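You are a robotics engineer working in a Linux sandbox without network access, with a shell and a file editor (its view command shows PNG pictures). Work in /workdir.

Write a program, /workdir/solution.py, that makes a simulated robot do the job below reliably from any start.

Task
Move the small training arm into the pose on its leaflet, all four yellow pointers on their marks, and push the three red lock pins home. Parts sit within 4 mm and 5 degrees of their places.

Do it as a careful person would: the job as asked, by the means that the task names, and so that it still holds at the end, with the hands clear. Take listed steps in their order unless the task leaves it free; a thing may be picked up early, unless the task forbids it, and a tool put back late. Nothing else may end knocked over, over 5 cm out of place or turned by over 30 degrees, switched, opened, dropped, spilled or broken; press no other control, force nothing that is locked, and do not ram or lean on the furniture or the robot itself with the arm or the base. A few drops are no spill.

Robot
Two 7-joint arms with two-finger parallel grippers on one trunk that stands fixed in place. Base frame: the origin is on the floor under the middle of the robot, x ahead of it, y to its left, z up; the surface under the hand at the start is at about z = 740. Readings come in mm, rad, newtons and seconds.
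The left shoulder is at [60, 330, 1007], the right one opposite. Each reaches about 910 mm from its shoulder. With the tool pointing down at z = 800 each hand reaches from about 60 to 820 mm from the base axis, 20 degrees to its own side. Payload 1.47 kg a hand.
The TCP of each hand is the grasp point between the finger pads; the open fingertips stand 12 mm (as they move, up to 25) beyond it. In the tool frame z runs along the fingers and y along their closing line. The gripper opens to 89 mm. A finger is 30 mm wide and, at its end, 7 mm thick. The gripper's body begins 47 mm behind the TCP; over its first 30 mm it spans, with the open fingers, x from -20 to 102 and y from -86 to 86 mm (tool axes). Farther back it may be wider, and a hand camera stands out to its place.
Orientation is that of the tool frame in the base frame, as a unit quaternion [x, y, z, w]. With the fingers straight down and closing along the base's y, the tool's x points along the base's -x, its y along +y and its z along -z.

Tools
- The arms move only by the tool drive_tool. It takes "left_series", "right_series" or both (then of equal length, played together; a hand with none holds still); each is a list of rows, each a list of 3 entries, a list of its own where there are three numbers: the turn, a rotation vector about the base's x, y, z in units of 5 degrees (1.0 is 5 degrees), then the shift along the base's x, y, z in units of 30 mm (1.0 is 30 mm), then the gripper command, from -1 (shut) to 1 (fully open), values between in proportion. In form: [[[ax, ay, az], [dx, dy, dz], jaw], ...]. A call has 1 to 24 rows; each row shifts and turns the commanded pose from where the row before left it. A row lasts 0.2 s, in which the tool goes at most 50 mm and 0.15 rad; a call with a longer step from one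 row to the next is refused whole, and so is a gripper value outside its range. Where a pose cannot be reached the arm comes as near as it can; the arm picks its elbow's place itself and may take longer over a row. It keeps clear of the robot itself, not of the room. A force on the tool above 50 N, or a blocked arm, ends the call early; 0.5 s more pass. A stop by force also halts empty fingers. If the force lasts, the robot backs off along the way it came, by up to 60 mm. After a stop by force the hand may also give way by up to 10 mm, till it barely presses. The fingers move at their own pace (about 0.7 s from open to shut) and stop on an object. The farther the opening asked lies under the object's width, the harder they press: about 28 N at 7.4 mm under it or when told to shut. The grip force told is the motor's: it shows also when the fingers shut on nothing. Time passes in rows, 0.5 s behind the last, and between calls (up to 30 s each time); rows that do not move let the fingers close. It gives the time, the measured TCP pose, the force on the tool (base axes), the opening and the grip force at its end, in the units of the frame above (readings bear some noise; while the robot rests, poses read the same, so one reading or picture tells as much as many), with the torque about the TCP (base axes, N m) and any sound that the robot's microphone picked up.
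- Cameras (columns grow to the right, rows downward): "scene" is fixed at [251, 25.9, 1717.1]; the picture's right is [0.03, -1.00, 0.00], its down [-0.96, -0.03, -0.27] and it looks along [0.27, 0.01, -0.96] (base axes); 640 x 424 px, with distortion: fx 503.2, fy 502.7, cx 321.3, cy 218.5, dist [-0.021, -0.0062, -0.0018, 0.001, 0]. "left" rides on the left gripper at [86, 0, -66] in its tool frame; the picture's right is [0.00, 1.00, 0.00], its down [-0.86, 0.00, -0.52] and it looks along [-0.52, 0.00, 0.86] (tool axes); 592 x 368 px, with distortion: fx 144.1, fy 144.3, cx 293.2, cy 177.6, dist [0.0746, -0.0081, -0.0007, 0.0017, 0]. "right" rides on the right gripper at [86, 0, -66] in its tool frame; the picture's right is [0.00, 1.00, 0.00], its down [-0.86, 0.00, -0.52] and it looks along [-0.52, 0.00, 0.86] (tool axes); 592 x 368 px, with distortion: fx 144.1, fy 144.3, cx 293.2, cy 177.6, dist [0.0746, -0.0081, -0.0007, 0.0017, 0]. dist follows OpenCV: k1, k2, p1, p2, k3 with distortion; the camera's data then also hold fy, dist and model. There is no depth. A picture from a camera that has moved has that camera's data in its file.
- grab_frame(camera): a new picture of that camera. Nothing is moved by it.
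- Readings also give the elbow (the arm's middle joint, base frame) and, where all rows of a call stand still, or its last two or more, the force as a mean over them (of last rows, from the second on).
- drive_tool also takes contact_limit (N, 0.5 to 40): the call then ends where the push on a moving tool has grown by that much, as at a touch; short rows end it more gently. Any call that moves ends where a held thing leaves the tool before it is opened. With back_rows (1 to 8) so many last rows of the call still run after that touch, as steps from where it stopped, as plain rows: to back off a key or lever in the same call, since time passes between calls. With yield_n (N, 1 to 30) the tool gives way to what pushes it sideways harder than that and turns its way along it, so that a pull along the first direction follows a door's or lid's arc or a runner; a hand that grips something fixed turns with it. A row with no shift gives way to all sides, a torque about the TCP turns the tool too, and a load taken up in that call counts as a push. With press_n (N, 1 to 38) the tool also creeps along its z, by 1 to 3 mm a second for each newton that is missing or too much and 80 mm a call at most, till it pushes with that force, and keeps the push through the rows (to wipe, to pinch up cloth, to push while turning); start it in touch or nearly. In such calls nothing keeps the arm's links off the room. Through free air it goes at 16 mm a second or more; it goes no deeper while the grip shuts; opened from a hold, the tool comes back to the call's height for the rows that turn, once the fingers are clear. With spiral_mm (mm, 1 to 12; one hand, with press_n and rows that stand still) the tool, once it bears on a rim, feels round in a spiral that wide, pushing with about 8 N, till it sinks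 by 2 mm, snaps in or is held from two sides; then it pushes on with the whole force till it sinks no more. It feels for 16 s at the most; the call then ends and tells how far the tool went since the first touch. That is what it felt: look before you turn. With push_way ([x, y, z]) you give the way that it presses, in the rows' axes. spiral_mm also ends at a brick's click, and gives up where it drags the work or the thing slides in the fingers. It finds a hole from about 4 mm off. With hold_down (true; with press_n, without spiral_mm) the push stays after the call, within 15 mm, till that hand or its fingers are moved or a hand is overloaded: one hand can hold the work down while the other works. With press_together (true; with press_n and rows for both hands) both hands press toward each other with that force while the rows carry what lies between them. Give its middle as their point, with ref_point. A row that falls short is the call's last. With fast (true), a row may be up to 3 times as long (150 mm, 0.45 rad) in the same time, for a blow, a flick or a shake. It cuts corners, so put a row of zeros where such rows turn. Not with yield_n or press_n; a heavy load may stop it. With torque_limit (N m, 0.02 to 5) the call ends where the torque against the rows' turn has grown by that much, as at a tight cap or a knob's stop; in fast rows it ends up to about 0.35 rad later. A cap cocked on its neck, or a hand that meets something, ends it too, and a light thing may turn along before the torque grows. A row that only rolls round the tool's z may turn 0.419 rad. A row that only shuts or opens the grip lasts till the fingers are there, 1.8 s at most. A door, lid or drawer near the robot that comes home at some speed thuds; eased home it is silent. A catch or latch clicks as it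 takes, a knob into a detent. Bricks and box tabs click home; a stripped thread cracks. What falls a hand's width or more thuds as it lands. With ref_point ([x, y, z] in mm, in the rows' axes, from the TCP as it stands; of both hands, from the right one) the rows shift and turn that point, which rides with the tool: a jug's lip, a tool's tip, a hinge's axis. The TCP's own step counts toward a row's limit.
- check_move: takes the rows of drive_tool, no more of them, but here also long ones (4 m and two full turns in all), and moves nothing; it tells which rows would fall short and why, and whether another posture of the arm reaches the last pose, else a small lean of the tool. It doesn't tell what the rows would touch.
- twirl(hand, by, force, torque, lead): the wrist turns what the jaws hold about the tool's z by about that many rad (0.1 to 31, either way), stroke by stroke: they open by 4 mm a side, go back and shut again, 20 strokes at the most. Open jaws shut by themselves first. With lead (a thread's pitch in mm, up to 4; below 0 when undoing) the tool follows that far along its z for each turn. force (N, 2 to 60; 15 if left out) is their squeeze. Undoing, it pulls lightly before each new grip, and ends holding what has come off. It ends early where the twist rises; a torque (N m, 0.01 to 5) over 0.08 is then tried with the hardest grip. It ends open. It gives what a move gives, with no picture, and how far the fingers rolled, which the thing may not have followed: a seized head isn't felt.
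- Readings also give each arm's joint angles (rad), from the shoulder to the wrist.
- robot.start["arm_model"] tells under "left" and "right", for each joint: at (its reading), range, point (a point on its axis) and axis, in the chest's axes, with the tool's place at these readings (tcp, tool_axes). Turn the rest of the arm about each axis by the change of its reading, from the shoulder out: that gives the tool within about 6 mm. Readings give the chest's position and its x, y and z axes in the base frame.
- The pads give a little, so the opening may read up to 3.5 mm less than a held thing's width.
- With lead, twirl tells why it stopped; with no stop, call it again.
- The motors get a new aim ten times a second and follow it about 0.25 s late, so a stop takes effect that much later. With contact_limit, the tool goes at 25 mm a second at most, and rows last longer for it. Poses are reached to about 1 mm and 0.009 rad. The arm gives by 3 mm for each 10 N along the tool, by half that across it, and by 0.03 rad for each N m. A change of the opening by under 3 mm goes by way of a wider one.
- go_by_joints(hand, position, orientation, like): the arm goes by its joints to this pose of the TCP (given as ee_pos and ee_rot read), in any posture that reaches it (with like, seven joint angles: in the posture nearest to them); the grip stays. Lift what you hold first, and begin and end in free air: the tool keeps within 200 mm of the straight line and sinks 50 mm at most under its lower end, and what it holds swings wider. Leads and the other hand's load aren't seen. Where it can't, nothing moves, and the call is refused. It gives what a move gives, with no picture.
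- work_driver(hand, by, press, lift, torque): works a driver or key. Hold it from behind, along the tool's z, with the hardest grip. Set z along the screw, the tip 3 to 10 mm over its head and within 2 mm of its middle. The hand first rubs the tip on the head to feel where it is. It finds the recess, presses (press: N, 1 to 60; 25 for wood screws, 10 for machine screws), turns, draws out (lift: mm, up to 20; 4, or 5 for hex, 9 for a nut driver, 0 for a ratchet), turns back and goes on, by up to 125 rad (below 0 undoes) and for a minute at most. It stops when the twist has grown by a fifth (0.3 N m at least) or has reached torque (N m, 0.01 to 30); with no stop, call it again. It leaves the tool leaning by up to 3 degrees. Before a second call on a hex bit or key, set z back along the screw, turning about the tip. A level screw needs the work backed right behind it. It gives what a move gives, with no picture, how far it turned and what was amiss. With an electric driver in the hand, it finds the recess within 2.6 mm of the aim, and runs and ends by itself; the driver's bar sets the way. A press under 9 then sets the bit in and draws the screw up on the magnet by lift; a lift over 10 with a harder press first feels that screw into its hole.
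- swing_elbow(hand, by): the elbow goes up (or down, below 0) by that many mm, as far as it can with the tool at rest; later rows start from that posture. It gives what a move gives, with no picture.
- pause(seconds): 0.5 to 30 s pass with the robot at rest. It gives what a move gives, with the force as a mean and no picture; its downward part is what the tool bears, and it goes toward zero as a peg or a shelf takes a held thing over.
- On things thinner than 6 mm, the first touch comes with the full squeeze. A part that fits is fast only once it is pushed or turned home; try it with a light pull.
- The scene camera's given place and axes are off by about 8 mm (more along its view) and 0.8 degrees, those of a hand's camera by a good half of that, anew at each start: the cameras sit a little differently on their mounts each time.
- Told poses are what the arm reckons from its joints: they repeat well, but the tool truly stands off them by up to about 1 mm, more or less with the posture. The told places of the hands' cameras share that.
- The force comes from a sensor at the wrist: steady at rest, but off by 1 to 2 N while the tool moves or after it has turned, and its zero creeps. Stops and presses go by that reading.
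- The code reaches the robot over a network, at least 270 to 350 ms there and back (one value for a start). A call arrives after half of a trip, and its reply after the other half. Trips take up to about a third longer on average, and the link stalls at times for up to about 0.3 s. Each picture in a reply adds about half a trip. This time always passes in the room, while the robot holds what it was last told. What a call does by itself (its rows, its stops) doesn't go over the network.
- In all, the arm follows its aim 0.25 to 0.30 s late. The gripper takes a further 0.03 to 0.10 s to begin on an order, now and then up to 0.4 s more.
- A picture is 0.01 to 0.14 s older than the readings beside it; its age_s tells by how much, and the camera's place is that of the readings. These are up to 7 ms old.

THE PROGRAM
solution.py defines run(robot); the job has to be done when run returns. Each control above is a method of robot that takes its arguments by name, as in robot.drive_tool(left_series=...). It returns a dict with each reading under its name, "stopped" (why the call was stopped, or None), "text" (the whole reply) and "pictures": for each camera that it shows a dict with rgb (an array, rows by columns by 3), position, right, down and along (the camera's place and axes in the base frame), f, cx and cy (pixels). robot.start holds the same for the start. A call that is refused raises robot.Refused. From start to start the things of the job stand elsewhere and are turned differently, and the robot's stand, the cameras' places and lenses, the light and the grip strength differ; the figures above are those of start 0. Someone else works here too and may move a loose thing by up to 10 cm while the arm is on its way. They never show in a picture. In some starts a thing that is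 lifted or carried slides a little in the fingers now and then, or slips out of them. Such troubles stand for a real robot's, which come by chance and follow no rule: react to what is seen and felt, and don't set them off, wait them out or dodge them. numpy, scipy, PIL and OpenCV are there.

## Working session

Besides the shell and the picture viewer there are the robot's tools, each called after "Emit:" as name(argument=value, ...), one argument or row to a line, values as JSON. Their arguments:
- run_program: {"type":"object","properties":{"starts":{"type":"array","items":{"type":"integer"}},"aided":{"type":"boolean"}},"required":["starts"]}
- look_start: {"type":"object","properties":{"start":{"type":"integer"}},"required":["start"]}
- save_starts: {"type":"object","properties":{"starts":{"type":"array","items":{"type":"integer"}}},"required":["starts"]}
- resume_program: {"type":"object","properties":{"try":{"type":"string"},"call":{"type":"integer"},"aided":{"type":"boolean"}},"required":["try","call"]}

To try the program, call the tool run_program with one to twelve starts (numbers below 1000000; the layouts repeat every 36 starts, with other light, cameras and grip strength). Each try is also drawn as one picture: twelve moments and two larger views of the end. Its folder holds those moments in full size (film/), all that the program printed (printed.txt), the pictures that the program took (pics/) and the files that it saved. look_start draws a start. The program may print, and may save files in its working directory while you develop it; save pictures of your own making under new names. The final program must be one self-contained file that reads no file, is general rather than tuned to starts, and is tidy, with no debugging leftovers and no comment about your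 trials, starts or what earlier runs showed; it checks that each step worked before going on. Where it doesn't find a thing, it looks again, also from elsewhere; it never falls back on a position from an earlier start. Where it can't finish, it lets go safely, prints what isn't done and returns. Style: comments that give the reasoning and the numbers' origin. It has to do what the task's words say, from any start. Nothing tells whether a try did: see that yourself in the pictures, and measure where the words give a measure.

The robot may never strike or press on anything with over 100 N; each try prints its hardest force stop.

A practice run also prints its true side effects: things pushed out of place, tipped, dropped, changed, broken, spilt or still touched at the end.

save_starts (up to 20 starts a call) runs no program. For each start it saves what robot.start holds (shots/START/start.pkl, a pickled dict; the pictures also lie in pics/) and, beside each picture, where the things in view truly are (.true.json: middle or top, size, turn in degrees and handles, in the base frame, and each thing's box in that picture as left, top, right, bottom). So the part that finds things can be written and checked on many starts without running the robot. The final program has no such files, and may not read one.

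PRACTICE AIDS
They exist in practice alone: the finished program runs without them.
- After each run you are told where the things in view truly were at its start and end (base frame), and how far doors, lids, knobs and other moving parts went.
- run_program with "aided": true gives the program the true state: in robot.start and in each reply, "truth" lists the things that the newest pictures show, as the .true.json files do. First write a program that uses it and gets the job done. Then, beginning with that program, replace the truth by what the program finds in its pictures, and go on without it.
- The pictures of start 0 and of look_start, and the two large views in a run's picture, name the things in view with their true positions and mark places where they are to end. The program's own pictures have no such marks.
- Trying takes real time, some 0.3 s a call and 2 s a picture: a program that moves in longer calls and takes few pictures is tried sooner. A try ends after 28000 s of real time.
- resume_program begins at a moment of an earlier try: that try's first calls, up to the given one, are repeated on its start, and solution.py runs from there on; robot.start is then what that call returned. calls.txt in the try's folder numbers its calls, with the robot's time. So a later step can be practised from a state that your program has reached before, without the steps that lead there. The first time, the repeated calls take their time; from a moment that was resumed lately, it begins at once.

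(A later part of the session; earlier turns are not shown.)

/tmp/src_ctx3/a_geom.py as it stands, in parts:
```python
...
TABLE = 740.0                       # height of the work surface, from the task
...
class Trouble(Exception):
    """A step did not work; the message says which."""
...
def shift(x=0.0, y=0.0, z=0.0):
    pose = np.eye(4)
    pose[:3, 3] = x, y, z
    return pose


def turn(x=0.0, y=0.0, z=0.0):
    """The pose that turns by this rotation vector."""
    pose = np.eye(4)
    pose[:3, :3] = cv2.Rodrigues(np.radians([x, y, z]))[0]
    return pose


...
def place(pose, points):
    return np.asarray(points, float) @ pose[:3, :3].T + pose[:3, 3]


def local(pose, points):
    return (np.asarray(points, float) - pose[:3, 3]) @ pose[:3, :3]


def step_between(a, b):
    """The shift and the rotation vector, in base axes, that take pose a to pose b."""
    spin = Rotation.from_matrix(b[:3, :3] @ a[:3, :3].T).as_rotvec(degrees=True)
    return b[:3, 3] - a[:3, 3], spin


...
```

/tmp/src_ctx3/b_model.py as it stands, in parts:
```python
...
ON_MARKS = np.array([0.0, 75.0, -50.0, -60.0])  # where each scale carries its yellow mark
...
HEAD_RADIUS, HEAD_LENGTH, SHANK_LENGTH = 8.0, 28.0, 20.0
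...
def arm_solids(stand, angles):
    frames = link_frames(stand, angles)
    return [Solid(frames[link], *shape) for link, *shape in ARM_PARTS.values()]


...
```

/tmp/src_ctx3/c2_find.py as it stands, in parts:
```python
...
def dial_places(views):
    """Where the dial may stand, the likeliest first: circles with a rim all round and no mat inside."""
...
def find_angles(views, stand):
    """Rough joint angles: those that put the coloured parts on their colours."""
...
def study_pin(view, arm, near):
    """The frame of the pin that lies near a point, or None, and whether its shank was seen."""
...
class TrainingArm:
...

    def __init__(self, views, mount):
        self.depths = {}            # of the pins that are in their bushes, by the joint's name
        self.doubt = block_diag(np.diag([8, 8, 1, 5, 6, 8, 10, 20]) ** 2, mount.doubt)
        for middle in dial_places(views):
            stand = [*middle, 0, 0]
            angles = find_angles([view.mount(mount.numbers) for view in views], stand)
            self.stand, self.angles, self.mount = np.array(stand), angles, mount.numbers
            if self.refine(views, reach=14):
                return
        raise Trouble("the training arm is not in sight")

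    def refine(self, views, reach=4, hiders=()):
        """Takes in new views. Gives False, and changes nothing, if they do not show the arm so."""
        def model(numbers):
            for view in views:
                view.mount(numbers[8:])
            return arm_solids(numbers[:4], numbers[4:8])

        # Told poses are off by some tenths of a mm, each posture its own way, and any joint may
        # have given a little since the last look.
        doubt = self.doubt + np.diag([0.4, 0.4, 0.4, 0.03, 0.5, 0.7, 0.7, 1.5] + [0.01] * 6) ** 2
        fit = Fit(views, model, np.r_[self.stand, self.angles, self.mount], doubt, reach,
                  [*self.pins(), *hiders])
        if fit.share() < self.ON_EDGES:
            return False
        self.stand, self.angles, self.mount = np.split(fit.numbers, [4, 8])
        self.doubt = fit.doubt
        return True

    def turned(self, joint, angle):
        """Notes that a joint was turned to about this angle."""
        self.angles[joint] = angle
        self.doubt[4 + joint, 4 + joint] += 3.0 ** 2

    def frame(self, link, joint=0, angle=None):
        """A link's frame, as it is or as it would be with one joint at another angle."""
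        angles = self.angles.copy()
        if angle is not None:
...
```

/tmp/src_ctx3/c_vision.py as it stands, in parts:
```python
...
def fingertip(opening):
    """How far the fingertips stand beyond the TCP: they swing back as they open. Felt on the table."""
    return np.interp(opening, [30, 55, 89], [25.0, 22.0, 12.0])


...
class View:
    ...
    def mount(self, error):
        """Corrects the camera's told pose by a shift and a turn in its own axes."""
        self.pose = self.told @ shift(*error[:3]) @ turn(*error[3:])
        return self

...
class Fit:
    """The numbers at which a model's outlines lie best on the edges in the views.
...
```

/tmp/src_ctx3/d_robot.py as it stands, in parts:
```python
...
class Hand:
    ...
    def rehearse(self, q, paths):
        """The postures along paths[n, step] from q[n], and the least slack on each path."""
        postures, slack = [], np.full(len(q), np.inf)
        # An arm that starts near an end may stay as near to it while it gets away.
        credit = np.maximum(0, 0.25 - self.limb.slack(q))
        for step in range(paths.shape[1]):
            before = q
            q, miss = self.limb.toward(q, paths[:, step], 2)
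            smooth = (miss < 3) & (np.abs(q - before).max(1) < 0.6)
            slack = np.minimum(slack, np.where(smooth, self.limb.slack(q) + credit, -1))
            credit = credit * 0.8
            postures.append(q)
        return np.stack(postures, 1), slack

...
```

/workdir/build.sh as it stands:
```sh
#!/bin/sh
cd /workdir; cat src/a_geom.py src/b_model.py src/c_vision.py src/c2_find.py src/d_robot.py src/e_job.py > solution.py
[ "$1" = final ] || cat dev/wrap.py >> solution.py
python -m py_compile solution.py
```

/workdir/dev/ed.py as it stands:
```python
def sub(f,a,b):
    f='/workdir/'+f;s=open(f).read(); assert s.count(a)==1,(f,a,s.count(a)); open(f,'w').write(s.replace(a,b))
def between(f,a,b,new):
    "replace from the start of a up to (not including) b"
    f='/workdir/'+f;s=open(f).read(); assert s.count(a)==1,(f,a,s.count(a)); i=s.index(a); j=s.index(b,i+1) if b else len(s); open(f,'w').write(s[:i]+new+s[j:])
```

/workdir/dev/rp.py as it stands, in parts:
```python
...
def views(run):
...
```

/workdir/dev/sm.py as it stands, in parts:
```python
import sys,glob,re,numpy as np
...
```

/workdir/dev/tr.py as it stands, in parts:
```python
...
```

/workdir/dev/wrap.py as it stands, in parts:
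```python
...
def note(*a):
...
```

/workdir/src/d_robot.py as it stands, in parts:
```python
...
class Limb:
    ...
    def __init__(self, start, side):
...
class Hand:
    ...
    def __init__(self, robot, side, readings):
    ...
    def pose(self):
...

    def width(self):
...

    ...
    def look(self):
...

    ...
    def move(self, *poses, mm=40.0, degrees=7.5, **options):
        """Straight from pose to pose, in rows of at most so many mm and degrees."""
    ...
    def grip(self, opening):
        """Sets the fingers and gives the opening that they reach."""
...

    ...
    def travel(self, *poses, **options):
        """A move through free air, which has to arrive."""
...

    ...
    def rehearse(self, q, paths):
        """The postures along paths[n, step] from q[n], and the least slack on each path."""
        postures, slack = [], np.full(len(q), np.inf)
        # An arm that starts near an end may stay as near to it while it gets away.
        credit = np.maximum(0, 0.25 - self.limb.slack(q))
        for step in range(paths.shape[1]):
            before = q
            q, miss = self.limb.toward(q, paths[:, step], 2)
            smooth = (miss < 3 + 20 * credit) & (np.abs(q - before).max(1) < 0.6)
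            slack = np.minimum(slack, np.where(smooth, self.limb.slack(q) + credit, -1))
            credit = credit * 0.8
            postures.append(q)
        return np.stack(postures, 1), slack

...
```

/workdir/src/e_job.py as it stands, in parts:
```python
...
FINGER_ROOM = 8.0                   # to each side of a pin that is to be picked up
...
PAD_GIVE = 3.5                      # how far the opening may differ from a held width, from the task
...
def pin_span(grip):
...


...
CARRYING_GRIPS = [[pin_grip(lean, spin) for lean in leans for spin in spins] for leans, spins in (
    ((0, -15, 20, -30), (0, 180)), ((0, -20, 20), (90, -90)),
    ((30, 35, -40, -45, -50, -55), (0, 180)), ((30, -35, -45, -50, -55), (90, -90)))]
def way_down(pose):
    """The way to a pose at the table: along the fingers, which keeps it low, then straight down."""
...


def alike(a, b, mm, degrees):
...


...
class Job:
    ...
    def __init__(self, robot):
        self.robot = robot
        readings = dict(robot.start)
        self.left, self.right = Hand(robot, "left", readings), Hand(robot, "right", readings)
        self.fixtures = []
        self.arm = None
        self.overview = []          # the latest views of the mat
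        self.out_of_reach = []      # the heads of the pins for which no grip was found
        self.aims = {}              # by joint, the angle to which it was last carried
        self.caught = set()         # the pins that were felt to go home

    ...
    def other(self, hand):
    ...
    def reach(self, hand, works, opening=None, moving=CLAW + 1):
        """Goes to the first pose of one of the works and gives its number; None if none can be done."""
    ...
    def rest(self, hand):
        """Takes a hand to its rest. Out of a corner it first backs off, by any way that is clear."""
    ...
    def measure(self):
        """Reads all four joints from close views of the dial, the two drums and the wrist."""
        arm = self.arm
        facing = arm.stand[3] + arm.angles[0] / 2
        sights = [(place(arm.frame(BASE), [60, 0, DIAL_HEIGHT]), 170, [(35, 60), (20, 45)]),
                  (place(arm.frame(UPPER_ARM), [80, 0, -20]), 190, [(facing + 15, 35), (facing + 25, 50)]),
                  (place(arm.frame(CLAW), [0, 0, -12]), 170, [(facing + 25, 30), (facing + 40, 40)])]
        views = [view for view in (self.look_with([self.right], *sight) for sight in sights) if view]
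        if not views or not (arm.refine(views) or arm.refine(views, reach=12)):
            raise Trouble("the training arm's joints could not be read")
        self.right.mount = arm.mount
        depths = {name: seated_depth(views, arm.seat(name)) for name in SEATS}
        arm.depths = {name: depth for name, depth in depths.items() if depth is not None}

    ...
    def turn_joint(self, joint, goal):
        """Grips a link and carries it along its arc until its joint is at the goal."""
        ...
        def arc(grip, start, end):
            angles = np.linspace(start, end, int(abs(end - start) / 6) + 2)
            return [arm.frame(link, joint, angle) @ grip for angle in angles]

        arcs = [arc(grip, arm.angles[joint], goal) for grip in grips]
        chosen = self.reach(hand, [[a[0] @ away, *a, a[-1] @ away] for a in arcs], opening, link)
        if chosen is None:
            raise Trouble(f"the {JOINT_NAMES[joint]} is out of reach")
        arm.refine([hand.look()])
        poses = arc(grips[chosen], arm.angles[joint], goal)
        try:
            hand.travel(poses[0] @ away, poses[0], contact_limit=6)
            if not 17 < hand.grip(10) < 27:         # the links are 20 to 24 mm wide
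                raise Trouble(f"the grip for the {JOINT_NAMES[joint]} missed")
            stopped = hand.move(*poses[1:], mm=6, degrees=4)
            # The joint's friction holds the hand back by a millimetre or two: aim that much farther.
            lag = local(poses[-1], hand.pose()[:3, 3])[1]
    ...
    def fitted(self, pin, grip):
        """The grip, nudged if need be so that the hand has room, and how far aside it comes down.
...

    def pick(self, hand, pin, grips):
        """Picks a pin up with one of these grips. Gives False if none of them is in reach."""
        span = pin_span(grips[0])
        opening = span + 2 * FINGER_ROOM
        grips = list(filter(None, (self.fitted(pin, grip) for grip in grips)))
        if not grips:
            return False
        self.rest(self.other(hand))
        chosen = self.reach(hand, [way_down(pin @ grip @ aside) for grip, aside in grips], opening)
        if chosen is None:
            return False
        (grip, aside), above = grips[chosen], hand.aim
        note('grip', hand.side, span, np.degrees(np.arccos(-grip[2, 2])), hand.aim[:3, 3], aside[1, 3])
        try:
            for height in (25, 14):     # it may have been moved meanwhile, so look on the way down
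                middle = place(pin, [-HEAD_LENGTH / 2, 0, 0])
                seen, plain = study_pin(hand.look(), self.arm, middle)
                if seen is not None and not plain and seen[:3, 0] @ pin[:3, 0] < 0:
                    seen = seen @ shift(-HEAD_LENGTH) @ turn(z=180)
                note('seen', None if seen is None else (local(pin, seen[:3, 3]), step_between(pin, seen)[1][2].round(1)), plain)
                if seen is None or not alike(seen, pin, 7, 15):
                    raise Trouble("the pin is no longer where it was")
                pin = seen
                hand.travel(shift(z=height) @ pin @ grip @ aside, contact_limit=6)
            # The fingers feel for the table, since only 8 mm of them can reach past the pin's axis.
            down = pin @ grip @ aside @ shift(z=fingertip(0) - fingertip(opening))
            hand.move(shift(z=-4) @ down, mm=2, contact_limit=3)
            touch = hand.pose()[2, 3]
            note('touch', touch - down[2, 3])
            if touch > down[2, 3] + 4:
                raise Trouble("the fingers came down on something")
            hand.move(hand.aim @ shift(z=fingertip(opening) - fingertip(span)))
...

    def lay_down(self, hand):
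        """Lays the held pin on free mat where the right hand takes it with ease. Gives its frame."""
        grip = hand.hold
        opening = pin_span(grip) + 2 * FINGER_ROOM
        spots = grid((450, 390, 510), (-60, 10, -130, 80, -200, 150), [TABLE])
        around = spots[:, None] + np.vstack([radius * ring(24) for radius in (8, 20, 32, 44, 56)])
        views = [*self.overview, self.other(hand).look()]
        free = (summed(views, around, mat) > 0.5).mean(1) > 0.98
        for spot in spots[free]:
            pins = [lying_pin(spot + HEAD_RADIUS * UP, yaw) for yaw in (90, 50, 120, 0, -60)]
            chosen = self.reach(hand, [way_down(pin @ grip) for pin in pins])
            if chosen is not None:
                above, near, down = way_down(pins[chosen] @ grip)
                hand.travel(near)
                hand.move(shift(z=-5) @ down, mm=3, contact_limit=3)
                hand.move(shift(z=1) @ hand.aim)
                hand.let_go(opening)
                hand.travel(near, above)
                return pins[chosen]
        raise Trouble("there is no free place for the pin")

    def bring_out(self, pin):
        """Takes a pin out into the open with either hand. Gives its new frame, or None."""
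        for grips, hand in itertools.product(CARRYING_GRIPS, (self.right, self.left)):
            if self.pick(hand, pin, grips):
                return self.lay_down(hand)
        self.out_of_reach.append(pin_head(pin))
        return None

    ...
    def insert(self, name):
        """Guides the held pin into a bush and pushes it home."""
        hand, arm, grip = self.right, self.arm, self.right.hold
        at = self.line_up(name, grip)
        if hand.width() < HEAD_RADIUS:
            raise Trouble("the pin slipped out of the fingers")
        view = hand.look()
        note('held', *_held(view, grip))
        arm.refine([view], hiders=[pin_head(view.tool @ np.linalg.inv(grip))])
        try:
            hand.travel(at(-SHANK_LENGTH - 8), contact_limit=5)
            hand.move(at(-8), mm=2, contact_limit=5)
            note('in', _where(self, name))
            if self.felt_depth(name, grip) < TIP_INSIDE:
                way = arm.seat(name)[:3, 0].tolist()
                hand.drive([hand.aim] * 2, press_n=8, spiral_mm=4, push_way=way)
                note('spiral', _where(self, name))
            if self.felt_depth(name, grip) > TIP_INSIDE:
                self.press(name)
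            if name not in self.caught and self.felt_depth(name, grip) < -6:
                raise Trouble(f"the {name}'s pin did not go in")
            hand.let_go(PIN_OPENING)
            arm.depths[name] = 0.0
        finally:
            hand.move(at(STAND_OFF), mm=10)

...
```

```bash
cd /workdir/dev && export OMP_NUM_THREADS=1 && python - <<'E'
from ed import *
sub('src/d_robot.py',"smooth = (miss < 3 + 20 * credit) &","smooth = (miss < 3) &")
f='src/c2_find.py'
between(f,'    def __init__(self, views, mount):','        fit = Fit(views, model, np.r_','''    def __init__(self, views, mount):
        self.depths = {}            # of the pins that are in their bushes, by the joint's name
        self.angles, self.mount = np.zeros(4), mount.numbers
        # The search for the dial has steps of 6 mm, and the task allows 5 degrees of yaw.
        self.doubt = block_diag(np.diag([8, 8, 0, 5, 0, 0, 0, 0]) ** 2, mount.doubt)
        for middle in dial_places([view.mount(self.mount) for view in views]):
            self.stand = np.array([*middle, 0, 0])
            if self.read_afresh(views):
                return
        raise Trouble("the training arm is not in sight")

    def read_afresh(self, views):
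        """Finds the joints' angles without counting on what they were. Gives False if it cannot."""
        before = self.angles, self.doubt
        self.angles = find_angles([view.mount(self.mount) for view in views], self.stand)
        self.doubt = self.doubt + np.diag([0] * 4 + [6, 8, 10, 20] + [0] * 6) ** 2
        if self.refine(views, 14):
            return True
        self.angles, self.doubt = before
        return False

    def update(self, views, hiders=()):
        """Takes in new views. Edges are sought farther off only if they are not where they were."""
        return self.refine(views, 4, hiders) or self.refine(views, 12, hiders)

    def refine(self, views, reach, hiders=()):
        """Gives False, and changes nothing, if the views do not show the arm within reach (mm)."""
        def model(numbers):
            for view in views:
                view.mount(numbers[8:])
            return arm_solids(numbers[:4], numbers[4:8])

        # Told poses are off by a millimetre or two, each posture its own way, which looks as if the
        # stand had moved; and any joint may have given a little since the last look.
        drift = [reach / 6] * 3 + [0.03, 0.5, 0.7, 0.7, 1.5] + [0.01] * 6
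        doubt = self.doubt + np.diag(drift) ** 2
''')
f='src/e_job.py'
sub(f,"not (arm.refine(views) or arm.refine(views, reach=12))","not (arm.update(views) or arm.read_afresh(views))")
s=open('/workdir/'+f).read();s=s.replace('arm.refine([hand.look()])','arm.update([hand.look()])').replace('arm.refine([view], hiders=','arm.update([view], hiders=').replace('spiral_mm=4','spiral_mm=5');open('/workdir/'+f,'w').write(s)
sub(f,'''        for grips, hand in itertools.product(CARRYING_GRIPS, (self.right, self.left)):
''','''        # Far to the left the right arm would have to stretch out low over the training arm.
        hands = (self.left, self.right) if pin[1, 3] > 120 else (self.right, self.left)
        for grips, hand in itertools.product(CARRYING_GRIPS, hands):
''')
sub(f,'''        grips = list(filter(None, (self.fitted(pin, grip) for grip in grips)))
''','''        grips = [fit for fit in (self.fitted(pin, grip) for grip in grips)
                 if fit and not any(alike(pin @ fit[0], pose, 8, 10) for pose in self.failed_grips)]
''')
sub(f,'''                pin = seen
''','''                pin = seen
''')
E
grep -n "refine" ../src/*.py | cut -c1-150; grep -n "TROUBLE" -B6 ../runs/021_start10/notes.txt | cut -c1-200 | sed 's/  */ /g' | head -60;  grep -n "TROUBLE" -B5 ../runs/021_start14/notes.txt | cut -c1-200 | sed 's/  */ /g' | tail -24
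```

```text
../src/c2_find.py:278:        if self.refine(views, 14):
../src/c2_find.py:285:        return self.refine(views, 4, hiders) or self.refine(views, 12, hiders)
../src/c2_find.py:287:    def refine(self, views, reach, hiders=()):
35- 194 88 refine 1 True 0.81 [ 675.8 -264.8 -1.1 -0.1] [ 0.7 43.2 -96.1 44.9] [ 0.5 -2.2 -0.3 -0.3 0.4 -0.2] [0.6, 42.9, -96.1, 44.9]
36- 205 95 refine 1 True 0.79 [ 675.6 -264.5 -0.7 -0.1] [ 1.4 74.5 -95.9 44.8] [ 0.5 -2.1 -0.3 -0.3 0.4 -0.2] [1.2, 74.4, -96.2, 44.8]
37- 205 95 turn_joint 1 75.0
38- 216 98 refine 1 True 0.84 [ 676. -264.6 -0.6 -0. ] [ 1.3 74.5 -96. 44.8] [ 0.5 -2.2 -0.3 -0.3 0.4 -0.2] [1.2, 74.4, -96.2, 44.8]
39- 228 105 refine 1 True 0.87 [ 676.1 -264.4 -0.4 0. ] [ 1. 75.1 -50.6 44.6] [ 0.5 -2.2 -0.3 -0.3 0.5 -0.2] [0.7, 75.1, -50.9, 44.8]
40- 228 105 turn_joint 2 -50.0
41: 228 105 turn_joint TROUBLE the wrist is out of reach
42: 228 105 step TROUBLE the wrist is out of reach
78- 356 179 touch 0.4
79- 360 182 pick right 8 True
80- 372 189 lay_down [450. -46. 748.] 90.0
81- 374 190 grip right 16.0 15.0 [450. -78.1 841.5] 0.0
82- 374 191 seen (array([0.6, 7.4, 0. ]), np.float64(-0.2)) True
83: 377 193 pick TROUBLE the pin is no longer where it was
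84: 377 193 step TROUBLE the pin is no longer where it was
--
87- 392 203 close [443. -61.6 748. ] right True
88- 392 203 find_pin [442.3 -46. 748. ] 89.59
89- 395 204 grip right 16.0 15.0 [442. -78.2 841.5] 0.0
90- 395 205 seen (array([ 0.5, -0.7, 0. ]), np.float64(0.8)) True
91- 399 207 seen None False
92: 402 209 pick TROUBLE the pin is no longer where it was
93: 402 209 step TROUBLE the pin is no longer where it was
```

```bash
cd /workdir/dev && export OMP_NUM_THREADS=1 && python tr.py 21.14 204 209 | cut -c1-200; python tr.py 21.23 147 152 | cut -c1-200; grep -c "seen None" ../runs/02[01]*/notes.txt ../runs/018*/notes.txt | tr '\n' ' '
```

```text
204 drive r 10  [443.5 -78.8 841.7] w 31.6 0.0 [ 0.2 -0.3 -0.1] 
205 grab_ r 0  [443.5 -78.8 841.7] w 31.6 0.0 [ 0.2 -0.3 -0.1]  [443.0, -51.0, 748.0] 0.0 90 [-2.54  0.81 97.7 ]
206 drive r 2 {'cont': 6} [444.  -66.6 794. ] w 31.6 0.1 [-0.2 -0.1  0.3] 
207 grab_ r 0  [444.  -66.6 794. ] w 31.6 0.1 [-0.2 -0.1  0.3]  [484.0, 29.0, 748.0] 149.0 90 [-80.28 -40.17  69.26]
208 drive r 1  [444.1 -66.7 794.1] w 31.6 0.0 [0.1 0.2 0.2] 
209 drive r 4  [443.1 -78.6 842.2] w 31.6 0.0 [0.3 0.5 0.3] 
147 drive l 11  [580.2 207.6 841.7] w 31.6 0.1 [-0.2  1.5  0.3] 
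148 grab_ l 0  [580.2 207.6 841.7] w 31.6 0.1 [-0.2  1.5  0.3]  [605.0, 192.0, 748.0] -118.0 90 [ 4.57  2.23 98.04]
149 drive l 2 {'cont': 6} [584.8 201.1 792.6] w 31.6 0.0 [0.1 0.2 0.2] 
150 grab_ l 0  [584.8 201.1 792.6] w 31.6 0.0 [0.1 0.2 0.2]  [547.0, 192.0, 748.0] -84.0 90 [-40.14  25.11  35.49]
151 drive l 1  [584.8 201.3 792.6] w 31.6 0.0 [0.2 0.  0.3] 
152 drive l 4  [579.7 206.2 841.4] w 31.6 0.1 [ 0.2 -0.1  0. ] 
../runs/020_start13/notes.txt:1 ../runs/020_start18/notes.txt:0 ../runs/021_start10/notes.txt:0 ../runs/021_start14/notes.txt:1 ../runs/021_start15/notes.txt:0 ../runs/021_start16/notes.txt:1 ../runs/021_start17/notes.txt:0 ../runs/021_start22/notes.txt:0 ../runs/021_start23/notes.txt:1 ../runs/018_start2/notes.txt:0 ../runs/018_start20/notes.txt:0 ../runs/018_start3/notes.txt:0 ../runs/018_start6/notes.txt:0 ../runs/018_start7/notes.txt:1 ../runs/018_start9/notes.txt:0 
```

```bash
cd /workdir/dev && export OMP_NUM_THREADS=1 && python - <<'E'
from ed import *
f='src/e_job.py'
sub(f,'''        self.aims = {} ''','''        self.failed_grips = []      # the tool's poses at which picking failed, since it last worked
        self.aims = {} ''')
between(f,'    def pick(self','    def lay_down(self','''    def seen_again(self, hand, pin):
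        """The pin as the hand sees it now. It may have rolled, or someone may have moved it."""
        seen, plain = study_pin(hand.look(), self.arm, place(pin, [-HEAD_LENGTH / 2, 0, 0]))
        if seen is not None and not plain and seen[:3, 0] @ pin[:3, 0] < 0:
            seen = seen @ shift(-HEAD_LENGTH) @ turn(z=180)
        note('seen', None if seen is None else (local(pin, seen[:3, 3]), step_between(pin, seen)[1][2].round(1)), plain)
        if seen is None or not alike(seen, pin, 10, 15):
            raise Trouble("the pin is no longer where it was")
        return seen

    def take_hold(self, hand, pin, grip, aside):
        """Comes down over a pin, looking at it on the way, and shuts the fingers on it."""
        span, opening = pin_span(grip), hand.opening
        for height in (25, 14):
            pin = self.seen_again(hand, pin)
            hand.travel(shift(z=height) @ pin @ grip @ aside, contact_limit=6)
        # The fingers feel for the table, since only 8 mm of them can reach past the pin's axis.
        down = pin @ grip @ aside @ shift(z=fingertip(0) - fingertip(opening))
        hand.move(shift(z=-5) @ down, mm=2, contact_limit=3)
        touch = hand.pose()[2, 3]
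        note('touch', touch - down[2, 3])
        if touch > down[2, 3] + 5:
            raise Trouble("the fingers came down on something")
        hand.move(hand.aim @ shift(z=fingertip(opening) - fingertip(span)))
        if abs(hand.grip(0) - span) > PAD_GIVE:
            raise Trouble("the fingers missed the pin")
        hand.hold = shift(z=hand.pose()[2, 3] - touch) @ grip

    def pick(self, hand, pin, grips):
        """Picks a pin up with one of these grips. Gives False if none of them is in reach."""
        span = pin_span(grips[0])
        opening = span + 2 * FINGER_ROOM
        fits = [fit for fit in (self.fitted(pin, grip) for grip in grips)
                if fit and not any(alike(pin @ fit[0], pose, 8, 10) for pose in self.failed_grips)]
        if not fits:
            return False
        self.rest(self.other(hand))
        chosen = self.reach(hand, [way_down(pin @ grip @ aside) for grip, aside in fits], opening)
        if chosen is None:
            return False
        (grip, aside), above = fits[chosen], hand.aim
        note('grip', hand.side, span, np.degrees(np.arccos(-grip[2, 2])), hand.aim[:3, 3], aside[1, 3])
        try:
            self.take_hold(hand, pin, grip, aside)
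            self.failed_grips = []
        finally:
            if hand.hold is None:
                self.failed_grips.append(pin @ grip)
                hand.grip(opening)
            hand.travel(shift(z=max(0, TABLE + 25 - hand.aim[2, 3])) @ hand.aim, above, mm=15)
        if hand.width() < span - PAD_GIVE:
            raise Trouble("the pin slipped out of the fingers")
        return True

''')
E
cd .. && ./build.sh
```

```text
(no output)
```

Emit:
run_program(
  starts=[15,17,12,23],
  aided=true,
)

```text
start 15: the program ran to its end; ended at 493 s after 228 calls; force stops 0; side effects: none; picture: runs/023_start15/film.png
truly, at the start (base frame, mm): lock pin middle [640.0, 211.0, 748.0], turned 165.0 degrees; lock pin middle [476.0, 173.0, 748.0], turned 74.0 degrees; lock pin middle [480.0, 244.0, 748.0], turned 154.0 degrees; green forearm middle [567.0, -46.0, 903.0], turned to -96.0 degrees (shut -105.0, open 20.0); orange claw middle [526.0, 3.0, 829.0], turned to 45.0 degrees (shut -80.0, open 80.0); blue upper arm middle [598.0, -83.0, 871.0], turned to 43.0 degrees (shut 30.0, open 120.0); spacer sleeve middle [460.0, 630.0, 754.0], turned 90.0 degrees; brass thumb nut middle [455.0, 555.0, 748.0], turned 90.0 degrees; brass thumb nut middle [449.0, 495.0, 748.0], turned 90.0 degrees; training arm turntable middle [625.0, -116.0, 819.0], turned to 40.0 degrees (shut -60.0, open 60.0); brass thumb nut middle [455.0, 435.0, 748.0], turned 90.0 degrees; rover wheel middle [556.0, 515.0, 771.0], turned -180.0 degrees; rover chassis middle [630.0, 680.0, 780.0], turned -90.0 degrees; blue gear motor middle [555.0, 435.0, 751.0], turned -90.0 degrees; black lead middle [525.0, -330.0, 743.0]
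truly, at the end (base frame, mm): lock pin middle [569.0, -173.0, 805.0], turned -180.0 degrees; lock pin middle [594.0, -107.0, 859.0], turned -90.0 degrees; lock pin middle [594.0, -90.0, 915.0], turned -90.0 degrees; brass thumb nut middle [449.0, 495.0, 748.0], turned 90.0 degrees; brass thumb nut middle [455.0, 435.0, 748.0], turned 90.0 degrees; brass thumb nut middle [455.0, 555.0, 748.0], turned 90.0 degrees; rover wheel middle [556.0, 515.0, 771.0], turned -180.0 degrees; black lead middle [525.0, -330.0, 743.0]; red lead middle [525.0, -440.0, 743.0]; spacer sleeve middle [460.0, 630.0, 754.0], turned 90.0 degrees; blue gear motor middle [555.0, 435.0, 751.0], turned -90.0 degrees; black plug middle [622.0, -357.0, 746.0], turned -90.0 degrees; red plug middle [622.0, -413.0, 746.0], turned -90.0 degrees; black plug middle [622.0, -303.0, 746.0], turned -90.0 degrees; red plug middle [622.0, -467.0, 746.0], turned -90.0 degrees; green forearm middle [625.0, -74.0, 946.0], turned to -50.4 degrees (shut -105.0, open 20.0)
truly, parts that move: green forearm turns from -105 (shut) to 20 (open) degrees: -96 at the start, -96.2 to -49.7 on the way, -50.4 at the end; orange claw turns from -80 (shut) to 80 (open) degrees: 45 at the start, -60.6 to 45 on the way, -60.6 at the end; blue upper arm turns from 30 (shut) to 120 (open) degrees: 43 at the start, 42.9 to 74.4 on the way, 73.7 at the end; training arm turntable turns from -60 (shut) to 60 (open) degrees: 40 at the start, -0.5 to 40 on the way, -0.4 at the end
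Setback: the pin is no longer where it was
Done.

start 17: the program ran to its end; ended at 636 s after 297 calls; force stops 0; side effects: none; picture: runs/023_start17/film.png
truly, at the start (base frame, mm): lock pin middle [656.0, 59.0, 748.0], turned -56.0 degrees; lock pin middle [557.0, 309.0, 748.0], turned -122.0 degrees; lock pin middle [732.0, 113.0, 748.0], turned -156.0 degrees; green forearm middle [617.0, -46.0, 903.0], turned to -96.0 degrees (shut -105.0, open 20.0); orange claw middle [576.0, 3.0, 829.0], turned to 45.0 degrees (shut -80.0, open 80.0); blue upper arm middle [648.0, -82.0, 871.0], turned to 43.0 degrees (shut 30.0, open 120.0); brass thumb nut middle [505.0, 435.0, 748.0], turned 90.0 degrees; training arm turntable middle [675.0, -116.0, 819.0], turned to 40.0 degrees (shut -60.0, open 60.0); brass thumb nut middle [499.0, 495.0, 748.0], turned 90.0 degrees; blue gear motor middle [605.0, 435.0, 751.0], turned -90.0 degrees; rover wheel middle [606.0, 515.0, 771.0], turned -180.0 degrees; brass thumb nut middle [505.0, 555.0, 748.0], turned 90.0 degrees; black lead middle [575.0, -330.0, 743.0]
truly, at the end (base frame, mm): lock pin middle [619.0, -172.0, 805.0], turned 143.0 degrees; lock pin middle [644.0, -90.0, 915.0], turned -89.0 degrees; lock pin middle [644.0, -107.0, 859.0], turned 90.0 degrees; brass thumb nut middle [505.0, 435.0, 748.0], turned 90.0 degrees; black lead middle [575.0, -330.0, 743.0]; red lead middle [575.0, -440.0, 743.0]; rover wheel middle [606.0, 515.0, 771.0], turned -180.0 degrees; blue gear motor middle [605.0, 435.0, 751.0], turned -90.0 degrees; black plug middle [672.0, -357.0, 746.0], turned -90.0 degrees; red plug middle [672.0, -413.0, 746.0], turned -90.0 degrees; black plug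 middle [672.0, -303.0, 746.0], turned -90.0 degrees; red plug middle [672.0, -467.0, 746.0], turned -90.0 degrees; green forearm middle [675.0, -74.0, 946.0], turned to -51.2 degrees (shut -105.0, open 20.0); blue upper arm middle [675.0, -98.0, 887.0], turned to 73.7 degrees (shut 30.0, open 120.0)
truly, parts that move: green forearm turns from -105 (shut) to 20 (open) degrees: -96 at the start, -96.2 to -50.6 on the way, -51.2 at the end; orange claw turns from -80 (shut) to 80 (open) degrees: 45 at the start, -60.3 to 45.1 on the way, -60.3 at the end; blue upper arm turns from 30 (shut) to 120 (open) degrees: 43 at the start, 42.9 to 75.1 on the way, 73.7 at the end; training arm turntable turns from -60 (shut) to 60 (open) degrees: 40 at the start, -1.1 to 40 on the way, -0.5 at the end
Setback: the pin is no longer where it was
Done.

start 12: the program ran to its end; ended at 351 s after 154 calls; force stops 0; side effects: none; picture: runs/023_start12/film.png
truly, at the start (base frame, mm): lock pin middle [496.0, 51.0, 748.0], turned 131.0 degrees; lock pin middle [477.0, -70.0, 748.0], turned 40.0 degrees; lock pin middle [556.0, -36.0, 748.0], turned 10.0 degrees; green forearm middle [617.0, -146.0, 903.0], turned to -96.0 degrees (shut -105.0, open 20.0); blue upper arm middle [648.0, -182.0, 871.0], turned to 43.0 degrees (shut 30.0, open 120.0); training arm turntable middle [675.0, -216.0, 819.0], turned to 40.0 degrees (shut -60.0, open 60.0); orange claw middle [576.0, -97.0, 829.0], turned to 45.0 degrees (shut -80.0, open 80.0); black lead middle [575.0, -430.0, 743.0]; black plug middle [672.0, -403.0, 746.0], turned -90.0 degrees; black plug middle [672.0, -457.0, 746.0], turned -90.0 degrees; red plug middle [672.0, -513.0, 746.0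], turned -90.0 degrees; red lead middle [575.0, -540.0, 743.0]; red plug middle [672.0, -567.0, 746.0], turned -90.0 degrees; brass thumb nut middle [505.0, 335.0, 748.0], turned 90.0 degrees; leaflet middle [893.0, -45.0, 873.0], turned -84.0 degrees
truly, at the end (base frame, mm): lock pin middle [644.0, -191.0, 916.0], turned -89.0 degrees; lock pin middle [619.0, -272.0, 805.0], turned 163.0 degrees; lock pin middle [644.0, -207.0, 859.0], turned -90.0 degrees; brass thumb nut middle [505.0, 455.0, 748.0], turned 90.0 degrees; spacer sleeve middle [510.0, 530.0, 754.0], turned 90.0 degrees; brass thumb nut middle [499.0, 395.0, 748.0], turned 90.0 degrees; brass thumb nut middle [505.0, 335.0, 748.0], turned 90.0 degrees; black lead middle [575.0, -430.0, 743.0]; green forearm middle [675.0, -175.0, 947.0], turned to -50.5 degrees (shut -105.0, open 20.0); rover wheel middle [606.0, 415.0, 771.0], turned -180.0 degrees; blue upper arm middle [675.0, -199.0, 888.0], turned to 74.4 degrees (shut 30.0, open 120.0); red lead middle [575.0, -540.0, 743.0]; training arm turntable middle [674.0, -216.0, 819.0], turned to -0.4 degrees (shut -60.0, open 60.0); blue gear motor middle [605.0, 335.0, 751.0], turned -90.0 degrees; orange claw middle [676.0, -84.0, 977.0], turned to -59.8 degrees (shut -80.0, open 80.0); black plug middle [672.0, -403.0, 746.0], turned -90.0 degrees
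truly, parts that move: green forearm turns from -105 (shut) to 20 (open) degrees: -96 at the start, -96.2 to -49.6 on the way, -50.5 at the end; blue upper arm turns from 30 (shut) to 120 (open) degrees: 43 at the start, 42.8 to 74.8 on the way, 74.4 at the end; training arm turntable turns from -60 (shut) to 60 (open) degrees: 40 at the start, -0.5 to 40 on the way, -0.4 at the end; orange claw turns from -80 (shut) to 80 (open) degrees: 45 at the start, -59.8 to 45 on the way, -59.8 at the end
Done.

start 23: the program ran to its end; ended at 471 s after 209 calls; force stops 0; side effects: none; picture: runs/023_start23/film.png
truly, at the start (base frame, mm): lock pin middle [622.0, -33.0, 748.0], turned 88.0 degrees; lock pin middle [605.0, 192.0, 748.0], turned -118.0 degrees; lock pin middle [573.0, 19.0, 748.0], turned 167.0 degrees; green forearm middle [667.0, -146.0, 903.0], turned to -96.0 degrees (shut -105.0, open 20.0); orange claw middle [626.0, -97.0, 829.0], turned to 45.0 degrees (shut -80.0, open 80.0); blue upper arm middle [698.0, -182.0, 871.0], turned to 43.0 degrees (shut 30.0, open 120.0); brass thumb nut middle [555.0, 335.0, 748.0], turned 90.0 degrees; training arm turntable middle [725.0, -216.0, 819.0], turned to 40.0 degrees (shut -60.0, open 60.0); brass thumb nut middle [549.0, 395.0, 748.0], turned 90.0 degrees; blue gear motor middle [655.0, 335.0, 751.0], turned -90.0 degrees; black lead middle [625.0, -430.0, 743.0]; rover wheel middle [656.0, 415.0, 771.0], turned -180.0 degrees; brass thumb nut middle [555.0, 455.0, 748.0], turned 90.0 degrees
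truly, at the end (base frame, mm): lock pin middle [669.0, -272.0, 805.0], turned 119.0 degrees; lock pin middle [694.0, -192.0, 916.0], turned -90.0 degrees; lock pin middle [694.0, -207.0, 859.0], turned -90.0 degrees; brass thumb nut middle [555.0, 455.0, 748.0], turned 90.0 degrees; spacer sleeve middle [560.0, 530.0, 754.0], turned 90.0 degrees; brass thumb nut middle [549.0, 395.0, 748.0], turned 90.0 degrees; brass thumb nut middle [555.0, 335.0, 748.0], turned 90.0 degrees; black lead middle [625.0, -430.0, 743.0]; green forearm middle [725.0, -176.0, 947.0], turned to -49.6 degrees (shut -105.0, open 20.0); rover wheel middle [656.0, 415.0, 771.0], turned -180.0 degrees; blue upper arm middle [725.0, -199.0, 888.0], turned to 74.6 degrees (shut 30.0, open 120.0); red lead middle [625.0, -540.0, 743.0]; training arm turntable middle [724.0, -216.0, 819.0], turned to -0.4 degrees (shut -60.0, open 60.0); blue gear motor middle [655.0, 335.0, 751.0], turned -90.0 degrees
truly, parts that move: green forearm turns from -105 (shut) to 20 (open) degrees: -96 at the start, -96.2 to -49.4 on the way, -49.6 at the end; orange claw turns from -80 (shut) to 80 (open) degrees: 45 at the start, -59.9 to 45 on the way, -59.9 at the end; blue upper arm turns from 30 (shut) to 120 (open) degrees: 43 at the start, 42.8 to 75.1 on the way, 74.6 at the end; training arm turntable turns from -60 (shut) to 60 (open) degrees: 40 at the start, -0.6 to 40 on the way, -0.4 at the end
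Done.
```

```bash
cd /workdir/dev && python sm.py 23 | cut -c1-260
```

```text
== 023_start17   636 297 cpu 44.73 | share min 0.73 fails 0 | snaps 3
  last 3 True 0.79 [676.2 -115.3 -1.3 0.] [-0.6 73.2 -50.7 -59.5] [-0. 1.3 1. 0.2 -0.1 -0.2] [-0.5, 73.7, -51.2, -60.3] ["{'turntable': 2.5, 'shoulder': 0.8, 'elbow': 2.0}"]
  in [-7.7 0.6 1.1] [-16.4 -0. -0.5] [-8.2 -0.1 0.1]
  pushed 12 [2.3 0.9 1.1] 12 [0.5 1.3 0.5]
  touch -0.46 -0.2 -0.1 -0.4 -0.3 -0.5 | plain FTTTTTT | grips r16/0 l16/15 r16/15 r16/15 r16/15 l16/20 r16/15
  held [-2.6 -0.5 -1.4] [0.2 1.3 -0.1] [-1.3 1.1 -0.5]
  !   419 201 pick TROUBLE the pin is no longer where it was
  !   483 227 STOP stopped in row 2 (right hand): it sank and bears again, or is held from two sides; the commanded pose is now the measured one
  !   483 227 spiral [-1.2  0.1  0.1]
== 023_start12   350 154 cpu 26.88 | share min 0.7 fails 0 | snaps 3
  last 3 True 0.81 [675.6 -214.1 -0.2 0.] [-0.3 74.4 -50.1 -59.9] [1.2 3.9 1.9 -0. 0.2 0.] [-0.4, 74.4, -50.5, -59.8] ["{'turntable': 2.7, 'shoulder': 0.8, 'elbow': 1.0}"]
  in [-9.2 -0.1 0.6] [-9.1 0.2 0.] [-9.4 -0.4 0.2]
  pushed 12 [2.1 -0.2 0.7] 12 [2.3 0.3 0.2] 12 [0.1 0.3 0.5]
  touch 0.3 0.3 0.4 | plain TTT | grips r16/15 r16/15 r16/15
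  held [0.1 -0.8 -0.] [-2.8 -0.6 -0.] [-0.1 -0.4 -0.3]
== 023_start15   493 228 cpu 38.64 | share min 0.68 fails 0 | snaps 3
  last 3 True 0.81 [625.3 -115.2 -0.3 -0.1] [-0.4 73.7 -50.1 -60.7] [3.2 9.2 7.6 -0.4 0.6 0.1] [-0.4, 73.7, -50.4, -60.6] ["{'turntable': 2.7, 'shoulder': 1.1, 'elbow': 2.2}"]
  in [-8.4 0.1 0.6] [-8.5 -0. -0.4] [-7.8 -0.2 0.6]
  pushed 12 [2.5 0.3 1.] 12 [1.5 0.2 -0.1] 12 [1.9 0.4 0.7]
  touch 0.14 0.3 0.5 0.24 0.4 | plain TTTTT | grips l16/0 r16/15 r16/15 l16/0 r16/15 r16/15
  held [-0.6 -0.3 0.2] [-1.7 -0.2 -0.5] [-2.2 -0.4 -0.5]
  !   410 184 pick TROUBLE the pin is no longer where it was
== 023_start23   470 209 cpu 35.28 | share min 0.69 fails 0 | snaps 3
  last 3 True 0.83 [725.3 -213.1 1.3 0.] [-0.4 74.8 -49.6 -59.8] [0.7 -2.8 10.3 0.1 0. -0.4] [-0.4, 74.6, -49.6, -59.9] ["{'turntable': 2.6, 'shoulder': 0.6, 'elbow': 1.0}"]
  in [-9. 0.4 0.1] [-9.1 -0.3 0.7] [-13.1 -0.5 0.8]
  pushed 12 [4.1 0.9 0.3] 12 [-2.3 0.2 0.2] 12 [2. -0.5 0.9]
  touch 2.98 1.3 -3.0 -0.2 1.7 | plain TTTT | grips r48/20 r16/15 r16/15 l16/15 r16/15
  held [-1.4 0.5 0.3] [2.6 -0.7 -0.8] [-2. -2.1 -1.]
```

View /workdir/runs/023_start17/film.png

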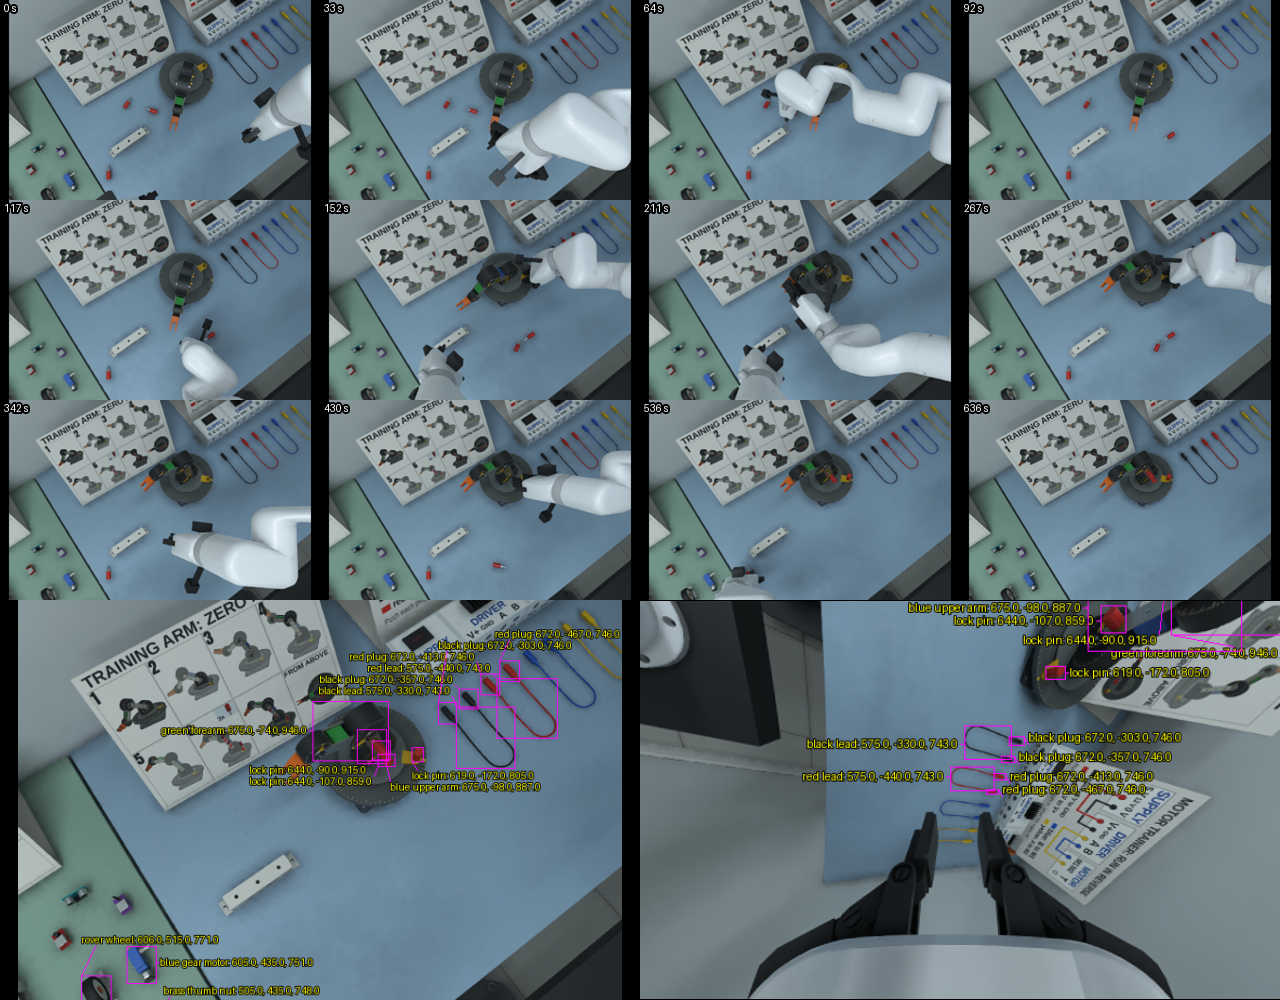

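```bash
cd /workdir/dev && cat > t33.py <<'E'
import glob,re,sys,numpy as np
np.set_printoptions(precision=1,suppress=True,linewidth=200)
for d in sorted(glob.glob('/workdir/runs/0*/notes.txt')):
    if int(d[14:17])<int(sys.argv[1]): continue
    tr=None;out=[];last=''
    for l in open(d):
        if ' refine ' in l:
            G=re.findall(r'\[([^\]]*)\]',l)
            try: tr=np.array(eval(G[3]),float)-[0,75,-50,-60]
            except Exception: pass
        if ' turn_joint ' in l and 'TROUBLE' not in l: j=int(l.split()[3]);out.append('t%d:%.1f'%(j,tr[j]))
        if ' insert ' in l and 'TROUBLE' not in l: last=l.split()[3][0]
        if ' measure {' in l and tr is not None and abs(tr).max()<10 and last!='-': out.append(last+str(tr).replace(' ',',').replace(',,',',').replace('[,','['));last='-'
    print(d[14:25],*out)
E
python t33.py 20
```

```text
020_start13 t0:1.0 t1:-0.8 t2:-0.9 t3:0.2 [1.5,-0.6,-1.2,0.2] t0:-0.2 t2:-0.1
020_start18 t0:1.2 t1:-0.4 t2:-0.6 t3:-0.2 [0.9,-0.2,-0.4,-0.2] t0:0.1
021_start10 t0:0.6 t1:-0.6 t2:-0.9 t0:-0.3 t3:1.1 [-0.3,-0.1,-1.4,1.1] t2:0.8 t[-0.4,0.7,0.6,1.,] s[-0.4,0.6,0.5,0.9] e[-0.5,0.4,0.3,0.8]
021_start14 t0:0.9 t1:-0.4 t2:-0.5 t3:0.6 [1.2,0.1,-0.8,0.6] t0:-0.8 t0:-0.0 t[0.4,-0.1,-1.1,0.4] s[0.4,-0.1,-1.3,0.3] e[-0.4,-0.4,-1.2,0.2]
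021_start15
021_start16 t0:0.4 t1:-0.8 t2:-0.2 t3:0.4 [0.6,-1.3,0.2,0.4] t1:0.1 t[0.4,0.,0.,0.2] s[0.4,-0.1,-0.2,0.1] e[-0.4,-0.4,-0.3,0.,]
021_start17 t0:0.9 t1:-0.6 t2:-0.6 t3:0.8 [0.9,-0.8,-0.8,0.8] t0:0.1
021_start22 t0:-0.2 t1:-0.4 t2:-0.4 t3:0.6 [-0.2,-0.4,-0.7,0.6] t[-0.2,-0.4,-0.8,0.5] s[-0.2,-0.5,-1.,,0.4] e[-0.5,-0.6,-1.1,0.3]
021_start23 t0:-0.7 t1:-0.9 t2:-0.6 t3:0.3 [-0.6,-1.,-0.3,0.3] t[0.1,-1.1,-0.5,0.2] s[0.,-1.2,-0.6,0.1] t2:-0.1 e[-0.3,-0.1,-0.5,-0.2]
022_start8/
023_start12 t0:0.5 t1:-0.4 t2:-0.1 t3:0.5 [0.5,-0.3,0.,,0.5] t[0.2,-0.4,-0.2,0.4] s[0.1,-0.5,-0.3,0.3] e[-0.4,-0.6,-0.5,0.2]
023_start15 t0:0.5 t1:-0.7 t2:-0.1 t3:-0.3 [0.8,-0.7,0.1,-0.3] t0:-0.3 t[-0.4,-0.8,-0.1,-0.4] s[-0.4,-0.9,-0.2,-0.5] e[-0.4,-1.3,-0.4,-0.6]
023_start17 t0:0.8 t1:-0.4 t2:-0.6 t3:0.2 [1.,,0.1,-0.9,0.2] t0:-0.4 t0:-0.3 t[0.1,-0.1,-1.2,0.,] s[0.,-0.2,-1.4,-0.2] e[-0.5,-1.3,-1.2,-0.3]
023_start23 t0:-0.0 t1:-0.4 t2:-0.4 t3:0.5 [-0.4,0.1,-0.5,0.5] t[-0.4,0.,-0.7,0.4] s[-0.4,-0.1,-0.8,0.3] t2:0.6 e[-0.4,-0.4,0.4,0.1]
```

```bash
cd /workdir/dev && python - <<'E'
from ed import *
f='src/e_job.py'
between(f,'            # A joint that was turned before','            self.turn_joint(joint, aim)','''            # The pads' give leaves a link about half a degree short, so the aim lies that much
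            # past the mark, and as much farther each time that it has missed.
            toward = np.sign(ON_MARKS[joint] - self.arm.angles[joint])
            aim = self.aims.get(joint, ON_MARKS[joint]) + 0.5 * toward
''')
E
cd .. && ./build.sh && awk 'length>100 {print FILENAME":"FNR": "length}' src/*.py
```

```text
src/a_geom.py:105: 101
src/c2_find.py:80: 101
src/c2_find.py:90: 104
src/c2_find.py:112: 101
src/c2_find.py:125: 103
src/c_vision.py:7: 103
src/c_vision.py:98: 102
src/c_vision.py:99: 103
src/c_vision.py:106: 102
src/c_vision.py:171: 111
src/d_robot.py:85: 102
src/e_job.py:35: 101
src/e_job.py:41: 102
src/e_job.py:116: 104
src/e_job.py:132: 101
src/e_job.py:170: 105
src/e_job.py:192: 107
src/e_job.py:193: 101
src/e_job.py:194: 101
src/e_job.py:224: 101
src/e_job.py:309: 120
src/e_job.py:345: 103
src/e_job.py:359: 101
src/e_job.py:486: 101
src/e_job.py:520: 102
```

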